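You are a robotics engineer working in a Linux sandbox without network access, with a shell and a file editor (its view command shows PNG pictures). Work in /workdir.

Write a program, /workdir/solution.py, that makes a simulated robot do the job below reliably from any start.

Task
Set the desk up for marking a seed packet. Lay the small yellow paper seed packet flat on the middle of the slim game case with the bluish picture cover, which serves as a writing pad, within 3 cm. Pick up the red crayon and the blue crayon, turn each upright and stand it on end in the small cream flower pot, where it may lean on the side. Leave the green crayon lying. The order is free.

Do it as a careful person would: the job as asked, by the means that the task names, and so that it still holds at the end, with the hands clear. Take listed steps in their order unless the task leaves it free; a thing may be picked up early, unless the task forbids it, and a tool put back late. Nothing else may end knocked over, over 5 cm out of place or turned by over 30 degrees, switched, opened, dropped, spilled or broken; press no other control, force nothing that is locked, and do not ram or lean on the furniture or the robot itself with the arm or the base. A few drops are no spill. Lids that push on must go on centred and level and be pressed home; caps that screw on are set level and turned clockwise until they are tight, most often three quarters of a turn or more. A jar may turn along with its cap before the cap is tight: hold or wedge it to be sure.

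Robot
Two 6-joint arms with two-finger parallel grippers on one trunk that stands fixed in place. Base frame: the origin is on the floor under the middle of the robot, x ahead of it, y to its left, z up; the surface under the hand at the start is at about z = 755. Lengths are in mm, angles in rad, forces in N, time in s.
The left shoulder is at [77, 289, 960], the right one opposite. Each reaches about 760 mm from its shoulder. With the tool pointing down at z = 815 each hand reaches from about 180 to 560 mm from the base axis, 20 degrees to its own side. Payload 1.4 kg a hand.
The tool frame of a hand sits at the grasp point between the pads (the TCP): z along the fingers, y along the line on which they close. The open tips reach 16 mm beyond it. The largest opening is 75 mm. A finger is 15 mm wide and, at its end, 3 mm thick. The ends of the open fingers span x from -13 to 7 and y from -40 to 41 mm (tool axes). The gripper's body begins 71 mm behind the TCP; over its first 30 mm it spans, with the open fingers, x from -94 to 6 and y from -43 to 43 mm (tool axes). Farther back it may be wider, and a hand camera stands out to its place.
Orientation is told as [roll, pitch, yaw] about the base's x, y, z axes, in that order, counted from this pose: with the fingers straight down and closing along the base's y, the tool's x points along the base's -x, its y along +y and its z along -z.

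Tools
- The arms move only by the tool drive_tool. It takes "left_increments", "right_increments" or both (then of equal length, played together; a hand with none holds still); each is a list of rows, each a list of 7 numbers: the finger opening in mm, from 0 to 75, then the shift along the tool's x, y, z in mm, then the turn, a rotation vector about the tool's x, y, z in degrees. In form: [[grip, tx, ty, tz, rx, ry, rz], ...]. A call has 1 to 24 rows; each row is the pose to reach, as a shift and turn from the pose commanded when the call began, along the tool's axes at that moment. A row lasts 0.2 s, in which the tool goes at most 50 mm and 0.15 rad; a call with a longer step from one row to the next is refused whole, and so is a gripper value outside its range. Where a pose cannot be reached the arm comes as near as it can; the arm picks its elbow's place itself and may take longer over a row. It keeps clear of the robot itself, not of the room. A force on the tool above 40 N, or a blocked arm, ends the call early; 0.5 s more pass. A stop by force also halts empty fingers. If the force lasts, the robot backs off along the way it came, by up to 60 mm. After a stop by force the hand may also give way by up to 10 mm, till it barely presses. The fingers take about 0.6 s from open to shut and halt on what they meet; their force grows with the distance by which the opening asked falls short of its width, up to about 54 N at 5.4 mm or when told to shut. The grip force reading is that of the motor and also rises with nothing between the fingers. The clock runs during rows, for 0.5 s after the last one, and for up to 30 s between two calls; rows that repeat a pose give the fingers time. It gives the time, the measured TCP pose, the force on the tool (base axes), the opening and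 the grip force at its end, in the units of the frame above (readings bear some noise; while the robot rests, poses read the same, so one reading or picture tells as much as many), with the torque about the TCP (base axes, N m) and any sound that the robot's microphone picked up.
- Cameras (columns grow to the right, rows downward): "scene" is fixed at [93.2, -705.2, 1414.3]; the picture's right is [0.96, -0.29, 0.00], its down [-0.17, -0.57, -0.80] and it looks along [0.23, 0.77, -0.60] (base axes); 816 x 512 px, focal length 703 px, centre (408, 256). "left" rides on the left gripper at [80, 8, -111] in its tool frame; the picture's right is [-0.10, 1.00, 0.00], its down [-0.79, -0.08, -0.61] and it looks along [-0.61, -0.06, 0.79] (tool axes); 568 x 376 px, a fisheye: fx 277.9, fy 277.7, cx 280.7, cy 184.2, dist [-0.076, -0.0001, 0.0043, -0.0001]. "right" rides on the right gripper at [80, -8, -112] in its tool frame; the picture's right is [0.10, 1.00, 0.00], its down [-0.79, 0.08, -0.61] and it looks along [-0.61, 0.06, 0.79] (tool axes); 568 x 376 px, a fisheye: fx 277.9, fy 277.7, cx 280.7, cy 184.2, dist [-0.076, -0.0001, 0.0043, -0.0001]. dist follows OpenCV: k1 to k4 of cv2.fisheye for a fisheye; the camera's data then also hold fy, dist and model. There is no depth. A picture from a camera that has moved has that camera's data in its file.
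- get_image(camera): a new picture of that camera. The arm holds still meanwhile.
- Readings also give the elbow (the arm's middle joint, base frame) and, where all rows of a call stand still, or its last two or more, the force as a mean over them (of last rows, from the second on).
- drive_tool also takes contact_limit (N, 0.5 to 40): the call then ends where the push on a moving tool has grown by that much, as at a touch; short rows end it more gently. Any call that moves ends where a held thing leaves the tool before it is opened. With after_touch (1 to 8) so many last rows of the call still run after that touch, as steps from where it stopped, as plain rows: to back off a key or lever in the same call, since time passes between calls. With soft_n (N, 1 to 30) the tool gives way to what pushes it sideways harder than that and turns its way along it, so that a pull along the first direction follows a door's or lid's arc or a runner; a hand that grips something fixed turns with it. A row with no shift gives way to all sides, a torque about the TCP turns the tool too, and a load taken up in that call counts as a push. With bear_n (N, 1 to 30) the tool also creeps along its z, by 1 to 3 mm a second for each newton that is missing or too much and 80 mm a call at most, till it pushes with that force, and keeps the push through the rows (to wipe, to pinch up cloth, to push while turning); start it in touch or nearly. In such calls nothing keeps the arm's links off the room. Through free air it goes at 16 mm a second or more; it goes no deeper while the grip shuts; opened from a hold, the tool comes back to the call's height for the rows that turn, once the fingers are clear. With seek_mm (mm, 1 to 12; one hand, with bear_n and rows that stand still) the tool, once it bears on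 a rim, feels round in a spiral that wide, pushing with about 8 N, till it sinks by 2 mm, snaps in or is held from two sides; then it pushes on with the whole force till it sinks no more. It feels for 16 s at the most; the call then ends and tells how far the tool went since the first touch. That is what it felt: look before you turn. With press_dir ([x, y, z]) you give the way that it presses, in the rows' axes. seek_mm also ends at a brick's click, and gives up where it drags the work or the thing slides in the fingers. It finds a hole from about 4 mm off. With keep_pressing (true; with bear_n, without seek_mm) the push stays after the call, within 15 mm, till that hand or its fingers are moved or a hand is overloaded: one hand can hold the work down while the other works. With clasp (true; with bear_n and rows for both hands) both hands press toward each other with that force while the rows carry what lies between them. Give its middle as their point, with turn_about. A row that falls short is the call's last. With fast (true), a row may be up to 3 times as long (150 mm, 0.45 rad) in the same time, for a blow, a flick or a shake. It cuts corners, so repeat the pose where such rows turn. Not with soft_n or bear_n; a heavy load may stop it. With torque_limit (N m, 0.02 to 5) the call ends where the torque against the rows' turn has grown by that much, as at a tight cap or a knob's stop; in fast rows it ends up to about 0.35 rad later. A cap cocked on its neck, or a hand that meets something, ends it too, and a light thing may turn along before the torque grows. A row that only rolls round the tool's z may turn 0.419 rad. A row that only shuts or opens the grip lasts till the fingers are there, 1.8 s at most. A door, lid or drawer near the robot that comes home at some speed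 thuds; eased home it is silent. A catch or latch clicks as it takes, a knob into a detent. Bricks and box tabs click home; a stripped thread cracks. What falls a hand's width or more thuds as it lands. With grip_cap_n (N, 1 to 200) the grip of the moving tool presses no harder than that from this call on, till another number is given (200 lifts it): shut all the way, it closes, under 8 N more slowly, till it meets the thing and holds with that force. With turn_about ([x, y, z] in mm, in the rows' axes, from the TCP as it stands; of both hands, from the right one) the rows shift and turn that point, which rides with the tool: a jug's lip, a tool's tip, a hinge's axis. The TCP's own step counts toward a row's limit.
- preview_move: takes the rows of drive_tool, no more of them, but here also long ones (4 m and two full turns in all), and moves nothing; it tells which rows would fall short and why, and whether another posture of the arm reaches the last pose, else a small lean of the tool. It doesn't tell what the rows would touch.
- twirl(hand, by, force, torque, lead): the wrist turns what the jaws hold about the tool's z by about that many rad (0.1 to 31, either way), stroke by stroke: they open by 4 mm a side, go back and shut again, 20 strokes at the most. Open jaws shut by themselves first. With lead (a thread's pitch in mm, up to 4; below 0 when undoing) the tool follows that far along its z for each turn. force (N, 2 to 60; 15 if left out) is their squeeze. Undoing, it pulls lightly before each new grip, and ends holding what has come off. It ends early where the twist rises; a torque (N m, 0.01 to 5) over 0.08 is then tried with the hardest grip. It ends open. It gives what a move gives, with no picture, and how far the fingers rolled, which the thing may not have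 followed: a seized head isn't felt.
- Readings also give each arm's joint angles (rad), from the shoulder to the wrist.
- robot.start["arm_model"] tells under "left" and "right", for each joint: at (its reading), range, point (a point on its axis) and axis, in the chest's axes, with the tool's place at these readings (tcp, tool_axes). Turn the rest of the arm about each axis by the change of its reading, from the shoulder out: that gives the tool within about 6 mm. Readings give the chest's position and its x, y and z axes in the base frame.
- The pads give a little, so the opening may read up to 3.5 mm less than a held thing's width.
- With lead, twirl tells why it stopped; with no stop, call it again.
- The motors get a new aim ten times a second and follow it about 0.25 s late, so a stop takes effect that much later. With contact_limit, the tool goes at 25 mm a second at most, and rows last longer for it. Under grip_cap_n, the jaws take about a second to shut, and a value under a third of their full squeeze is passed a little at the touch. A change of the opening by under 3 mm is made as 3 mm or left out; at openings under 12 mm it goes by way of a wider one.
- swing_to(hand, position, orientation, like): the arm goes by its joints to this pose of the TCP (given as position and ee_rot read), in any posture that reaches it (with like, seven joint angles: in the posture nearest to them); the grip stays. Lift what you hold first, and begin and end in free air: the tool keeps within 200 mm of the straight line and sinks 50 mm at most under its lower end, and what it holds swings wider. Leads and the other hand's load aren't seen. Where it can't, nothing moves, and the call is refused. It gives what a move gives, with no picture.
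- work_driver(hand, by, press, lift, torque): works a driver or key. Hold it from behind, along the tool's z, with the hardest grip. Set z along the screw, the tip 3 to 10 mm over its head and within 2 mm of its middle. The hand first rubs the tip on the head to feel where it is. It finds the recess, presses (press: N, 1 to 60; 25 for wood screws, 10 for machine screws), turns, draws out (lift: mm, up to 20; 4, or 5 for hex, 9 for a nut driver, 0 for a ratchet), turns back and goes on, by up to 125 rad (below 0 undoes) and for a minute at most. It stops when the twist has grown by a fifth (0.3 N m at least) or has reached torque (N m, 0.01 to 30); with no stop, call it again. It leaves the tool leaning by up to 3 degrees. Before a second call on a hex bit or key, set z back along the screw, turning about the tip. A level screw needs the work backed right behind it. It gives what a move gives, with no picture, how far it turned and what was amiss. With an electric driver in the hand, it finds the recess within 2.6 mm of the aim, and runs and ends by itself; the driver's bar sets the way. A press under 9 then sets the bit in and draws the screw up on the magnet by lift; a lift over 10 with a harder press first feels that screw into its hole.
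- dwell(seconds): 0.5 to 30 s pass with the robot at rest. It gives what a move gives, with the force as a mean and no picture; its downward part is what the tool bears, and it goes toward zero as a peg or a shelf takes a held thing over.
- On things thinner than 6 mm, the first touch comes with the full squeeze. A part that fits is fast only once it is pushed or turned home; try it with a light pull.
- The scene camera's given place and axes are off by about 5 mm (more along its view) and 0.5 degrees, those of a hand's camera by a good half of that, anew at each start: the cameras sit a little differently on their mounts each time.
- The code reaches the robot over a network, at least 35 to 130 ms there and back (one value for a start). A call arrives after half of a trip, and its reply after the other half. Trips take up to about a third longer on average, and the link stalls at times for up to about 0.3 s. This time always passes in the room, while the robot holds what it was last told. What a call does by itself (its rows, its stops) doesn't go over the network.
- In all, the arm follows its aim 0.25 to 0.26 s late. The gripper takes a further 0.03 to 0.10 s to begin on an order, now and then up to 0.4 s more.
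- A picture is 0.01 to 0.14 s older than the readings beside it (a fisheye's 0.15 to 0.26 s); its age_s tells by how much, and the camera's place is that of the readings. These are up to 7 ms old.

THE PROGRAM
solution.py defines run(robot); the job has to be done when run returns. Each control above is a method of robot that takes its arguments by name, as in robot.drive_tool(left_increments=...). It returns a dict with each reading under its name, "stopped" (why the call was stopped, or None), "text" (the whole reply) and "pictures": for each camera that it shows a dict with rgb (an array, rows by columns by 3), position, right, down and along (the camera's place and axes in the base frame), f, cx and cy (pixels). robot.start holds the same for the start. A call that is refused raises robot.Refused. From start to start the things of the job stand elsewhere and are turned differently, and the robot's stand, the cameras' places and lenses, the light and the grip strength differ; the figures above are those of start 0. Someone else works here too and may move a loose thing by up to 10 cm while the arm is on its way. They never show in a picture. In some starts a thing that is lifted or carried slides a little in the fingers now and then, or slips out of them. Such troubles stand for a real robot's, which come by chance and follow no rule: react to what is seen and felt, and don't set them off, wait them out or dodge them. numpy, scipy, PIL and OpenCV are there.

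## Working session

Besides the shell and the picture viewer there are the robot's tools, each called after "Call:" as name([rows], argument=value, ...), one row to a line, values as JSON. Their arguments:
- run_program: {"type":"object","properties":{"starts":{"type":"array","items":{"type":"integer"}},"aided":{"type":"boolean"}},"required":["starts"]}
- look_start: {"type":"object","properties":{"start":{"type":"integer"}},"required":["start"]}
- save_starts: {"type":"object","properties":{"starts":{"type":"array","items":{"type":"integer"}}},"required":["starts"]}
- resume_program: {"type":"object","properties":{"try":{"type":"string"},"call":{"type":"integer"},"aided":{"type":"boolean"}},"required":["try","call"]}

Start 0 reads:
time: 0.0
left_position: [313.8, 110.1, 951.1]
left_ee_rot: [-0.009, 0.0, -0.005]
left_contact_force: [0.7, -0.3, -0.2]
left_torque: [0.0, 0.01, -0.05]
left_opening: 75.0
left_gripper_force: 0.0
left_joint angles: [0.564, 0.311, 0.0, 1.58, 1.246, 1.562, 0.56]
left_elbow: [145.0, 246.1, 1211.0]
right_position: [377.9, -226.3, 950.3]
right_ee_rot: [0.007, -0.002, 0.0]
right_contact_force: [0.4, 0.0, -0.2]
right_torque: [0.01, -0.02, -0.04]
right_opening: 75.0
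right_gripper_force: 0.1
right_joint angles: [0.197, 0.375, 0.0, 1.496, 1.269, 1.564, 0.199]
right_elbow: [173.9, -276.9, 1206.0]
chest position: [0.2, -0.0, 960.0]
chest axes: [[1.0, 0.0, 0.0], [0.0, 1.0, 0.0], [0.0, 0.0, 1.0]]
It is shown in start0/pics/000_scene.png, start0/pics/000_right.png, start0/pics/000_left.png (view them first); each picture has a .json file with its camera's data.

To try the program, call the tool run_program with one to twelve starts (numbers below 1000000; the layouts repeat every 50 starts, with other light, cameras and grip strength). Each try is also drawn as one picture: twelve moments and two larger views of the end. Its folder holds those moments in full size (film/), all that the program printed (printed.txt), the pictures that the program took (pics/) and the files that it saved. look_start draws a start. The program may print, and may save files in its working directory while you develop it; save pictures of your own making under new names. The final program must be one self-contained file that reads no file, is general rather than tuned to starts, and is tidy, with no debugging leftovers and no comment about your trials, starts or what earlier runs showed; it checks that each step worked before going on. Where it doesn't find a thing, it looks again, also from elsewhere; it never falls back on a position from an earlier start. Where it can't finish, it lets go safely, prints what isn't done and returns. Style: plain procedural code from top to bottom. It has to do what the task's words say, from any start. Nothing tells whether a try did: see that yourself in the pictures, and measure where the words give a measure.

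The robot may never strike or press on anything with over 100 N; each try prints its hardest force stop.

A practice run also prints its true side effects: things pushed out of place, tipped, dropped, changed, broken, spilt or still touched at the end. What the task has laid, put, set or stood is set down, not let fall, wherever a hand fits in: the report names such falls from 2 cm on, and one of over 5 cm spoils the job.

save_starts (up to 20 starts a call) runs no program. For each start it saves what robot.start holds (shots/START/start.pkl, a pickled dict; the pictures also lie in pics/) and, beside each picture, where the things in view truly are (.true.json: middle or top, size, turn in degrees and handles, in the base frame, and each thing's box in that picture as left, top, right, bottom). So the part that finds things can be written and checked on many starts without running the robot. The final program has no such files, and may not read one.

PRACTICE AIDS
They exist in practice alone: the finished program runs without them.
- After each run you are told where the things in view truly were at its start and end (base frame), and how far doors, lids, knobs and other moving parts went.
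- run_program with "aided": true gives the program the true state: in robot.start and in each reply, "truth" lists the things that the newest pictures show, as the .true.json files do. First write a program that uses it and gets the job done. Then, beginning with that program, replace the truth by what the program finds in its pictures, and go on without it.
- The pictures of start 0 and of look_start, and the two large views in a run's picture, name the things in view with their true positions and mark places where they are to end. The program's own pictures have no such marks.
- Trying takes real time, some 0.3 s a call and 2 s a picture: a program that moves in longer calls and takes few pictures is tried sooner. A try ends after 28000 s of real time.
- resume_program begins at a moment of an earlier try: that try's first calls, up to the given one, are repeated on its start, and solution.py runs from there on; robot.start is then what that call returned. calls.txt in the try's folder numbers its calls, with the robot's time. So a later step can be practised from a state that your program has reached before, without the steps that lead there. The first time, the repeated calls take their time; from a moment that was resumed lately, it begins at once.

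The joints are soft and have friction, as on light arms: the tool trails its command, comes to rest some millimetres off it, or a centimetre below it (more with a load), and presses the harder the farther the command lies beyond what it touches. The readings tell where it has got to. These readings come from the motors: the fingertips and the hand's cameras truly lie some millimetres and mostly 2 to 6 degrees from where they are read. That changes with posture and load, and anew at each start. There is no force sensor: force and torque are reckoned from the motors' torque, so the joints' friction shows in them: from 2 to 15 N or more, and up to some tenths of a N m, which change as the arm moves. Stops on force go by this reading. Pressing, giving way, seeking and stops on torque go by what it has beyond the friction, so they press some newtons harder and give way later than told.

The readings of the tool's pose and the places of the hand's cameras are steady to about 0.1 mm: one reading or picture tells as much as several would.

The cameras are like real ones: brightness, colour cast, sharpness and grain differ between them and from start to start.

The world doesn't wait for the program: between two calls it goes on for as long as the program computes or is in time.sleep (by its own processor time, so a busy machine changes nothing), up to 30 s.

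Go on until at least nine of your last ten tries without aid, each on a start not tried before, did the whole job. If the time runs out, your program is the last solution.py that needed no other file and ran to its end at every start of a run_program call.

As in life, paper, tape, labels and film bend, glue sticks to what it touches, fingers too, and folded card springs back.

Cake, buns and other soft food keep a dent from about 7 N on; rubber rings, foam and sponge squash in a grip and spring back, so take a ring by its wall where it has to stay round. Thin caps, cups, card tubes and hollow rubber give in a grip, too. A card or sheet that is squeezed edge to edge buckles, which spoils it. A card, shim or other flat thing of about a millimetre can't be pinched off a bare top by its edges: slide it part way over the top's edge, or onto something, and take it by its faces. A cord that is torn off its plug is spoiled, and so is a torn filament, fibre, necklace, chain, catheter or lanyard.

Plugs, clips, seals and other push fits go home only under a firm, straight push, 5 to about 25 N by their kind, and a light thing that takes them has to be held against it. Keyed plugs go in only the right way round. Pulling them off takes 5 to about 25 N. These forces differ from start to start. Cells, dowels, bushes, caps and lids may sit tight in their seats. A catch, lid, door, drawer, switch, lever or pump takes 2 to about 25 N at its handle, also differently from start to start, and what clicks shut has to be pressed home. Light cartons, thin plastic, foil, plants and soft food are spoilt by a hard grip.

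```bash
cd /workdir; ls -laR . | head -50; cat start0/pics/*.json; nproc; python3 -V; pip list 2>/dev/null
```

```text
.:
total 16
drwxr-xr-x  4 agent agent 4096 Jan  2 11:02 .
drwxr-xr-x 22 root  root  4096 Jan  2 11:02 ..
drwxr-xr-x  2 agent agent 4096 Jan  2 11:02 pics
drwxr-xr-x  3 agent agent 4096 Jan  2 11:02 start0

./pics:
total 8
drwxr-xr-x 2 agent agent 4096 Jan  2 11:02 .
drwxr-xr-x 4 agent agent 4096 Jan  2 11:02 ..

./start0:
total 12
drwxr-xr-x 3 agent agent 4096 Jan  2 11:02 .
drwxr-xr-x 4 agent agent 4096 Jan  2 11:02 ..
drwxr-xr-x 2 agent agent 4096 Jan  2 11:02 pics

./start0/pics:
total 1220
drwxr-xr-x 2 agent agent   4096 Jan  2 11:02 .
drwxr-xr-x 3 agent agent   4096 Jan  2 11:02 ..
-rw-r--r-- 1 agent agent    274 Jan  1  1970 000_left.json
-rw-r--r-- 1 agent agent 274248 Jan  1  1970 000_left.png
-rw-r--r-- 1 agent agent    270 Jan  1  1970 000_right.json
-rw-r--r-- 1 agent agent 333334 Jan  1  1970 000_right.png
-rw-r--r-- 1 agent agent    196 Jan  1  1970 000_scene.json
-rw-r--r-- 1 agent agent 616170 Jan  1  1970 000_scene.png
{"position": [233.9, 117.7, 1063.0], "right": [0.1031, 0.9946, -0.0095], "down": [0.7874, -0.0758, 0.6118], "along": [0.6079, -0.0706, -0.7909], "f": 277.9, "cx": 280.7, "cy": 184.2, "fy": 277.7, "dist": [-0.076, -0.0001, 0.0043, -0.0001], "model": "fisheye", "age_s": 0.18}{"position": [296.7, -235.4, 1061.5], "right": [-0.0955, 0.9954, 0.0082], "down": [0.787, 0.0704, 0.613], "along": [0.6095, 0.065, -0.7901], "f": 277.9, "cx": 280.7, "cy": 184.2, "fy": 277.7, "dist": [-0.076, -0.0001, 0.0043, -0.0001], "model": "fisheye", "age_s": 0.21}{"position": [93.2, -705.2, 1414.3], "right": [0.9579, -0.2872, 0.0], "down": [-0.1717, -0.5727, -0.8016], "along": [0.2302, 0.7678, -0.5979], "f": 703.4, "cx": 408.0, "cy": 256.0, "age_s":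 0.106}2
Python 3.13.15
```

View /workdir/start0/pics/000_scene.png

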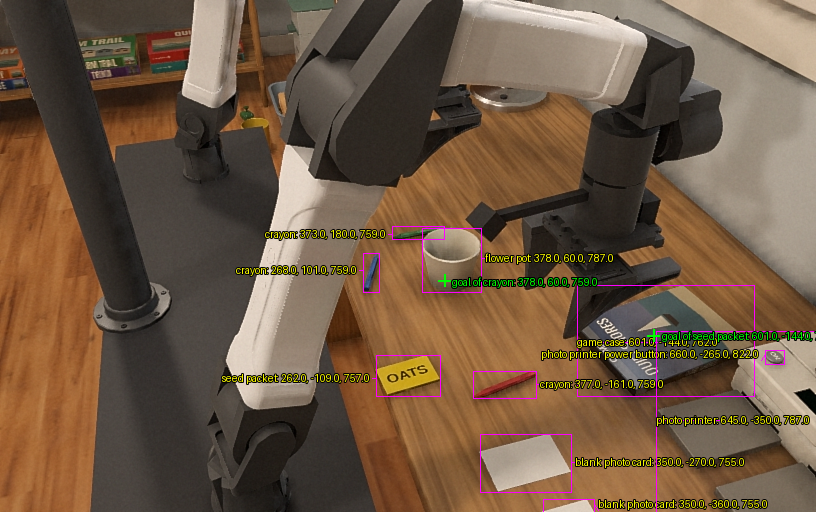

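View /workdir/start0/pics/000_right.png

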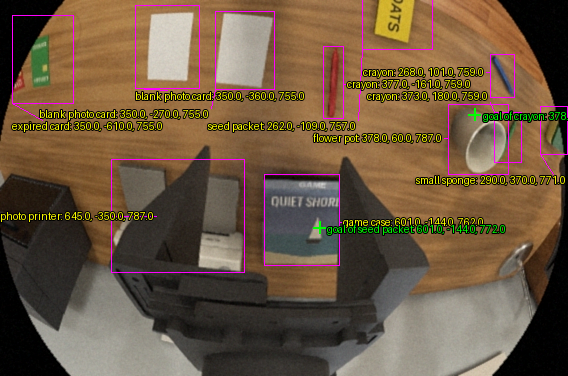

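View /workdir/start0/pics/000_left.png

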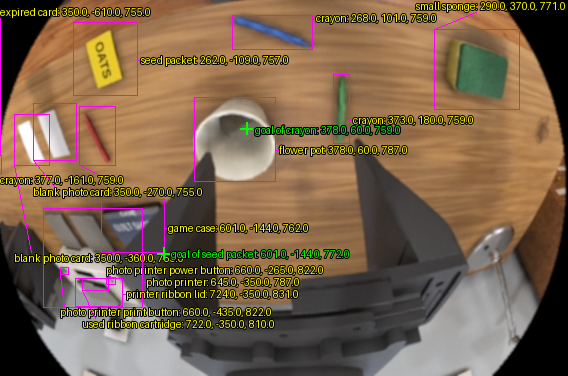

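Call:
save_starts(starts=[0,1,2,3,4,5,6,7,8,9,10,11,12,13,14,15,16,17,18,19])

```text
shots/0: start.pkl, pics/000_scene.true.json, pics/000_right.true.json, pics/000_left.true.json
shots/1: start.pkl, pics/000_scene.true.json, pics/000_right.true.json, pics/000_left.true.json
shots/2: start.pkl, pics/000_scene.true.json, pics/000_right.true.json, pics/000_left.true.json
shots/3: start.pkl, pics/000_scene.true.json, pics/000_right.true.json, pics/000_left.true.json
shots/4: start.pkl, pics/000_scene.true.json, pics/000_right.true.json, pics/000_left.true.json
shots/5: start.pkl, pics/000_scene.true.json, pics/000_right.true.json, pics/000_left.true.json
shots/6: start.pkl, pics/000_scene.true.json, pics/000_right.true.json, pics/000_left.true.json
shots/7: start.pkl, pics/000_scene.true.json, pics/000_right.true.json, pics/000_left.true.json
shots/8: start.pkl, pics/000_scene.true.json, pics/000_right.true.json, pics/000_left.true.json
shots/9: start.pkl, pics/000_scene.true.json, pics/000_right.true.json, pics/000_left.true.json
shots/10: start.pkl, pics/000_scene.true.json, pics/000_right.true.json, pics/000_left.true.json
shots/11: start.pkl, pics/000_scene.true.json, pics/000_right.true.json, pics/000_left.true.json
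shots/12: start.pkl, pics/000_scene.true.json, pics/000_right.true.json, pics/000_left.true.json
shots/13: start.pkl, pics/000_scene.true.json, pics/000_right.true.json, pics/000_left.true.json
shots/14: start.pkl, pics/000_scene.true.json, pics/000_right.true.json, pics/000_left.true.json
shots/15: start.pkl, pics/000_scene.true.json, pics/000_right.true.json, pics/000_left.true.json
shots/16: start.pkl, pics/000_scene.true.json, pics/000_right.true.json, pics/000_left.true.json
shots/17: start.pkl, pics/000_scene.true.json, pics/000_right.true.json, pics/000_left.true.json
shots/18: start.pkl, pics/000_scene.true.json, pics/000_right.true.json, pics/000_left.true.json
shots/19: start.pkl, pics/000_scene.true.json, pics/000_right.true.json, pics/000_left.true.json
```

```bash
cd /workdir; ls shots shots/0 shots/0/*; cat shots/0/pics/*scene.true.json; python3 -c "
import pickle
s=pickle.load(open('shots/0/start.pkl','rb'))
for k,v in s.items():
    if k!='pictures': print(k,v)
for k,v in s['pictures'].items(): print(k,{a:(b if a!='rgb' else b.shape) for a,b in v.items()})
"; python3 -c "import cv2,scipy,numpy;print(cv2.__version__,scipy.__version__,numpy.__version__)"; python3 -c "import matplotlib"; free -g
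```

```text
shots/0/start.pkl

shots:
0
1
10
11
12
13
14
15
16
17
18
19
2
3
4
5
6
7
8
9

shots/0:
pics
start.pkl

shots/0/pics:
000_left.json
000_left.png
000_left.true.json
000_right.json
000_right.png
000_right.true.json
000_scene.json
000_scene.png
000_scene.true.json
{"time_s": 0.0, "things": [{"name": "seed packet", "centre": [262.0, -109.0, 757.0], "size": [70.0, 45.0, 5.0], "yaw": 5.0, "tilt": 0, "foot_top_z": [755.0, 760.0], "box": [376, 355, 440, 396]}, {"name": "game case", "centre": [601.0, -144.0, 762.0], "size": [190.0, 135.0, 14.0], "yaw": 7.0, "tilt": 0, "foot_top_z": [755.0, 769.0], "box": [577, 285, 754, 396]}, {"name": "crayon", "centre": [377.0, -161.0, 759.0], "size": [75.0, 9.0, 9.0], "yaw": -171.0, "tilt": 0, "foot_top_z": [755.0, 764.0], "box": [473, 371, 536, 398]}, {"name": "old pot", "top": [378.0, 60.0, 759.0], "size": [41.0, 41.0], "yaw": -45.0}, {"name": "crayon", "centre": [268.0, 101.0, 759.0], "size": [75.0, 9.0, 9.0], "yaw": 65.0, "tilt": 0, "foot_top_z": [755.0, 764.0], "box": [363, 253, 379, 292]}, {"name": "flower pot", "centre": [378.0, 60.0, 787.0], "size": [84.0, 82.0, 64.0], "yaw": -45.0, "tilt": 0, "foot_top_z": [755.0, 819.0], "box": [422, 228, 481, 292]}, {"name": "blank photo card", "centre": [350.0, -270.0, 755.0], "size": [54.0, 86.0, 1.0], "yaw": -90.0, "tilt": 0, "foot_top_z": [755.0, 756.0], "box": [480, 434, 571, 492]}, {"name": "crayon", "centre": [373.0, 180.0, 759.0], "size": [75.0, 9.0, 9.0], "yaw": 180.0, "tilt": 0, "foot_top_z": [755.0, 764.0], "box": [392, 226, 444, 239]}, {"name": "blank photo card", "centre": [350.0, -360.0, 755.0], "size": [54.0, 86.0, 1.0], "yaw": -90.0, "tilt": 0, "foot_top_z": [755.0, 756.0], "box": [543, 499, 594, 512]}, {"name": "photo printer power button", "centre": [660.0, -265.0, 822.0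], "handles": [[660.0, -265.0, 825.0]], "moves": "slides", "axis": [0.0, 0.0, -1.0], "now": -0.0, "shut_open": [0.0, 2.0], "box": [765, 350, 784, 364]}, {"name": "small sponge", "centre": [290.0, 370.0, 771.0], "corners": [[260.0, 415.0, 758.0], [260.0, 325.0, 758.0], [320.0, 325.0, 758.0], [320.0, 415.0, 784.0]], "top_z": 787.0}, {"name": "photo printer", "centre": [645.0, -350.0, 787.0], "size": [220.0, 240.0, 65.0], "yaw": -90.0, "tilt": 0, "foot_top_z": [755.0, 820.0], "box": [656, 331, 816, 512]}, {"name": "photo printer print button", "centre": [660.0, -435.0, 822.0], "handles": [[660.0, -435.0, 825.0]], "moves": "slides", "axis": [0.0, 0.0, -1.0], "now": -0.0, "shut_open": [0.0, 2.0]}, {"name": "printer ribbon lid", "centre": [724.0, -350.0, 831.0], "handles": [[683.0, -350.0, 831.0]], "moves": "turns", "axis": [0.0, 1.0, 0.0], "pivot": [766.0, -350.0, 831.0], "now": -0.0, "shut_open": [0.0, 100.0]}, {"name": "used ribbon cartridge", "centre": [722.0, -350.0, 810.0], "size": [86.0, 58.0, 30.0], "yaw": -90.0, "tilt": 0, "foot_top_z": [795.0, 825.0]}, {"name": "expired card", "centre": [350.0, -610.0, 755.0], "size": [54.0, 86.0, 1.0], "yaw": -90.0, "tilt": 0, "foot_top_z": [755.0, 756.0]}]}stopped None
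text time: 0.0
left_position: [313.8, 110.1, 951.1]
left_ee_rot: [-0.009, 0.0, -0.005]
left_contact_force: [0.7, -0.3, -0.2]
left_torque: [0.0, 0.01, -0.05]
left_opening: 75.0
left_gripper_force: 0.0
left_joint angles: [0.564, 0.311, 0.0, 1.58, 1.246, 1.562, 0.56]
left_elbow: [145.0, 246.1, 1211.0]
right_position: [377.9, -226.3, 950.3]
right_ee_rot: [0.007, -0.002, 0.0]
right_contact_force: [0.4, 0.0, -0.2]
right_torque: [0.01, -0.02, -0.04]
right_opening: 75.0
right_gripper_force: 0.1
right_joint angles: [0.197, 0.375, 0.0, 1.496, 1.269, 1.564, 0.199]
right_elbow: [173.9, -276.9, 1206.0]
chest position: [0.2, -0.0, 960.0]
chest axes: [[1.0, 0.0, 0.0], [0.0, 1.0, 0.0], [0.0, 0.0, 1.0]]
time 0.0
left_position [313.8, 110.1, 951.1]
left_ee_rot [-0.009, 0.0, -0.005]
left_contact_force [0.7, -0.3, -0.2]
left_torque [0.0, 0.01, -0.05]
left_opening 75.0
left_gripper_force 0.0
left_joint angles [0.564, 0.311, 0.0, 1.58, 1.246, 1.562, 0.56]
left_elbow [145.0, 246.1, 1211.0]
right_position [377.9, -226.3, 950.3]
right_ee_rot [0.007, -0.002, 0.0]
right_contact_force [0.4, 0.0, -0.2]
right_torque [0.01, -0.02, -0.04]
right_opening 75.0
right_gripper_force 0.1
right_joint angles [0.197, 0.375, 0.0, 1.496, 1.269, 1.564, 0.199]
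right_elbow [173.9, -276.9, 1206.0]
chest position [0.2, -0.0, 960.0]
chest axes [[1.0, 0.0, 0.0], [0.0, 1.0, 0.0], [0.0, 0.0, 1.0]]
arm_model {'left': {'at': [0.56409, 0.31032, 0.0, 1.58022, 1.24599, 1.56277, 0.55955], 'range': [[-2.58309, 3.01942], [-1.53589, 2.05949], [0.0, 0.0], [0.03491, 3.05433], [-1.53589, 1.53589], [0.03491, 3.10669], [-2.05949, 2.05949]], 'point': [[60.0, 300.0, -40.9], [76.9, 289.3, 0.0], [76.9, 289.3, 0.0], [145.0, 246.2, 251.4], [357.5, 111.7, 231.3], [391.2, 90.4, 157.5], [357.8, 111.2, 122.1]], 'axis': [[0.0, 0.0, -1.0], [0.5347, 0.845, 0.0], [0.0, 0.0, 0.0], [0.5347, 0.845, 0.0], [0.5347, 0.845, 0.0], [0.845, -0.5347, 0.005], [0.0, 0.0095, 1.0]], 'slides': [False, False, False, False, False, False, False], 'tcp': [313.8, 110.2, -8.9], 'tool_axes': [[-1.0, 0.0046, 0.0], [0.0045, 0.9999, -0.0095], [0.0, -0.0095, -1.0]]}, 'right': {'at': [0.1974, 0.37525, 0.0, 1.49522, 1.26798, 1.56347, 0.19827], 'range': [[-2.58309, 3.01942], [-1.53589, 2.05949], [0.0, 0.0], [0.03491, 3.05433], [-1.53589, 1.53589], [0.03491, 3.10669], [-2.05949, 2.05949]], 'point': [[60.0, -300.0, -40.9], [79.6, -296.1, 0.0], [79.6, -296.1, 0.0], [174.5, -277.1, 245.6], [421.4, -227.7, 230.6], [460.3, -219.9, 156.8], [421.7, -227.4, 121.3]], 'axis': [[0.0, 0.0, 1.0], [-0.1962, 0.9806, 0.0], [0.0, 0.0, 0.0], [-0.1962, 0.9806, 0.0], [-0.1962, 0.9806, 0.0], [-0.9806, -0.1962, -0.0031], [0.0016, 0.0078, -1.0]], 'slides': [False, False, False, False, False, False, False], 'tcp': [377.9, -226.3, -9.7], 'tool_axes': [[-1.0, 0.0008, -0.0016], [0.0008, 1.0, 0.0078], [0.0016, 0.0078, -1.0]]}}
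scene {'position': array([  93.2, -705.2, 1414.3]), 'right': array([ 0.9579, -0.2872,  0.    ]), 'down': array([-0.1717, -0.5727, -0.8016]), 'along': array([ 0.2302,  0.7678, -0.5979]), 'f': 703.4, 'cx': 408.0, 'cy': 256.0, 'age_s': 0.106, 'rgb': (512, 816, 3)}
right {'position': array([ 296.7, -235.4, 1061.5]), 'right': array([-0.0955,  0.9954,  0.0082]), 'down': array([0.787 , 0.0704, 0.613 ]), 'along': array([ 0.6095,  0.065 , -0.7901]), 'f': 277.9, 'cx': 280.7, 'cy': 184.2, 'fy': 277.7, 'dist': array([-0.076 , -0.0001,  0.0043, -0.0001]), 'model': 'fisheye', 'age_s': 0.21, 'rgb': (376, 568, 3)}
left {'position': array([ 233.9,  117.7, 1063. ]), 'right': array([ 0.1031,  0.9946, -0.0095]), 'down': array([ 0.7874, -0.0758,  0.6118]), 'along': array([ 0.6079, -0.0706, -0.7909]), 'f': 277.9, 'cx': 280.7, 'cy': 184.2, 'fy': 277.7, 'dist': array([-0.076 , -0.0001,  0.0043, -0.0001]), 'model': 'fisheye', 'age_s': 0.18, 'rgb': (376, 568, 3)}
4.12.0 1.16.1 2.3.5
               total        used        free      shared  buff/cache   available
Mem:               3           0           3           0           0           3
Swap:              0           0           0Traceback (most recent call last):
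  File "<string>", line 1, in <module>
    import matplotlib
ModuleNotFoundError: No module named 'matplotlib'
```

Call:
save_starts(starts=[20,21,22,23,24,25,26,27,28,29,30,31,32,33,34])

```text
shots/20: start.pkl, pics/000_scene.true.json, pics/000_right.true.json, pics/000_left.true.json
shots/21: start.pkl, pics/000_scene.true.json, pics/000_right.true.json, pics/000_left.true.json
shots/22: start.pkl, pics/000_scene.true.json, pics/000_right.true.json, pics/000_left.true.json
shots/23: start.pkl, pics/000_scene.true.json, pics/000_right.true.json, pics/000_left.true.json
shots/24: start.pkl, pics/000_scene.true.json, pics/000_right.true.json, pics/000_left.true.json
shots/25: start.pkl, pics/000_scene.true.json, pics/000_right.true.json, pics/000_left.true.json
shots/26: start.pkl, pics/000_scene.true.json, pics/000_right.true.json, pics/000_left.true.json
shots/27: start.pkl, pics/000_scene.true.json, pics/000_right.true.json, pics/000_left.true.json
shots/28: start.pkl, pics/000_scene.true.json, pics/000_right.true.json, pics/000_left.true.json
shots/29: start.pkl, pics/000_scene.true.json, pics/000_right.true.json, pics/000_left.true.json
shots/30: start.pkl, pics/000_scene.true.json, pics/000_right.true.json, pics/000_left.true.json
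shots/31: start.pkl, pics/000_scene.true.json, pics/000_right.true.json, pics/000_left.true.json
shots/32: start.pkl, pics/000_scene.true.json, pics/000_right.true.json, pics/000_left.true.json
shots/33: start.pkl, pics/000_scene.true.json, pics/000_right.true.json, pics/000_left.true.json
shots/34: start.pkl, pics/000_scene.true.json, pics/000_right.true.json, pics/000_left.true.json
```

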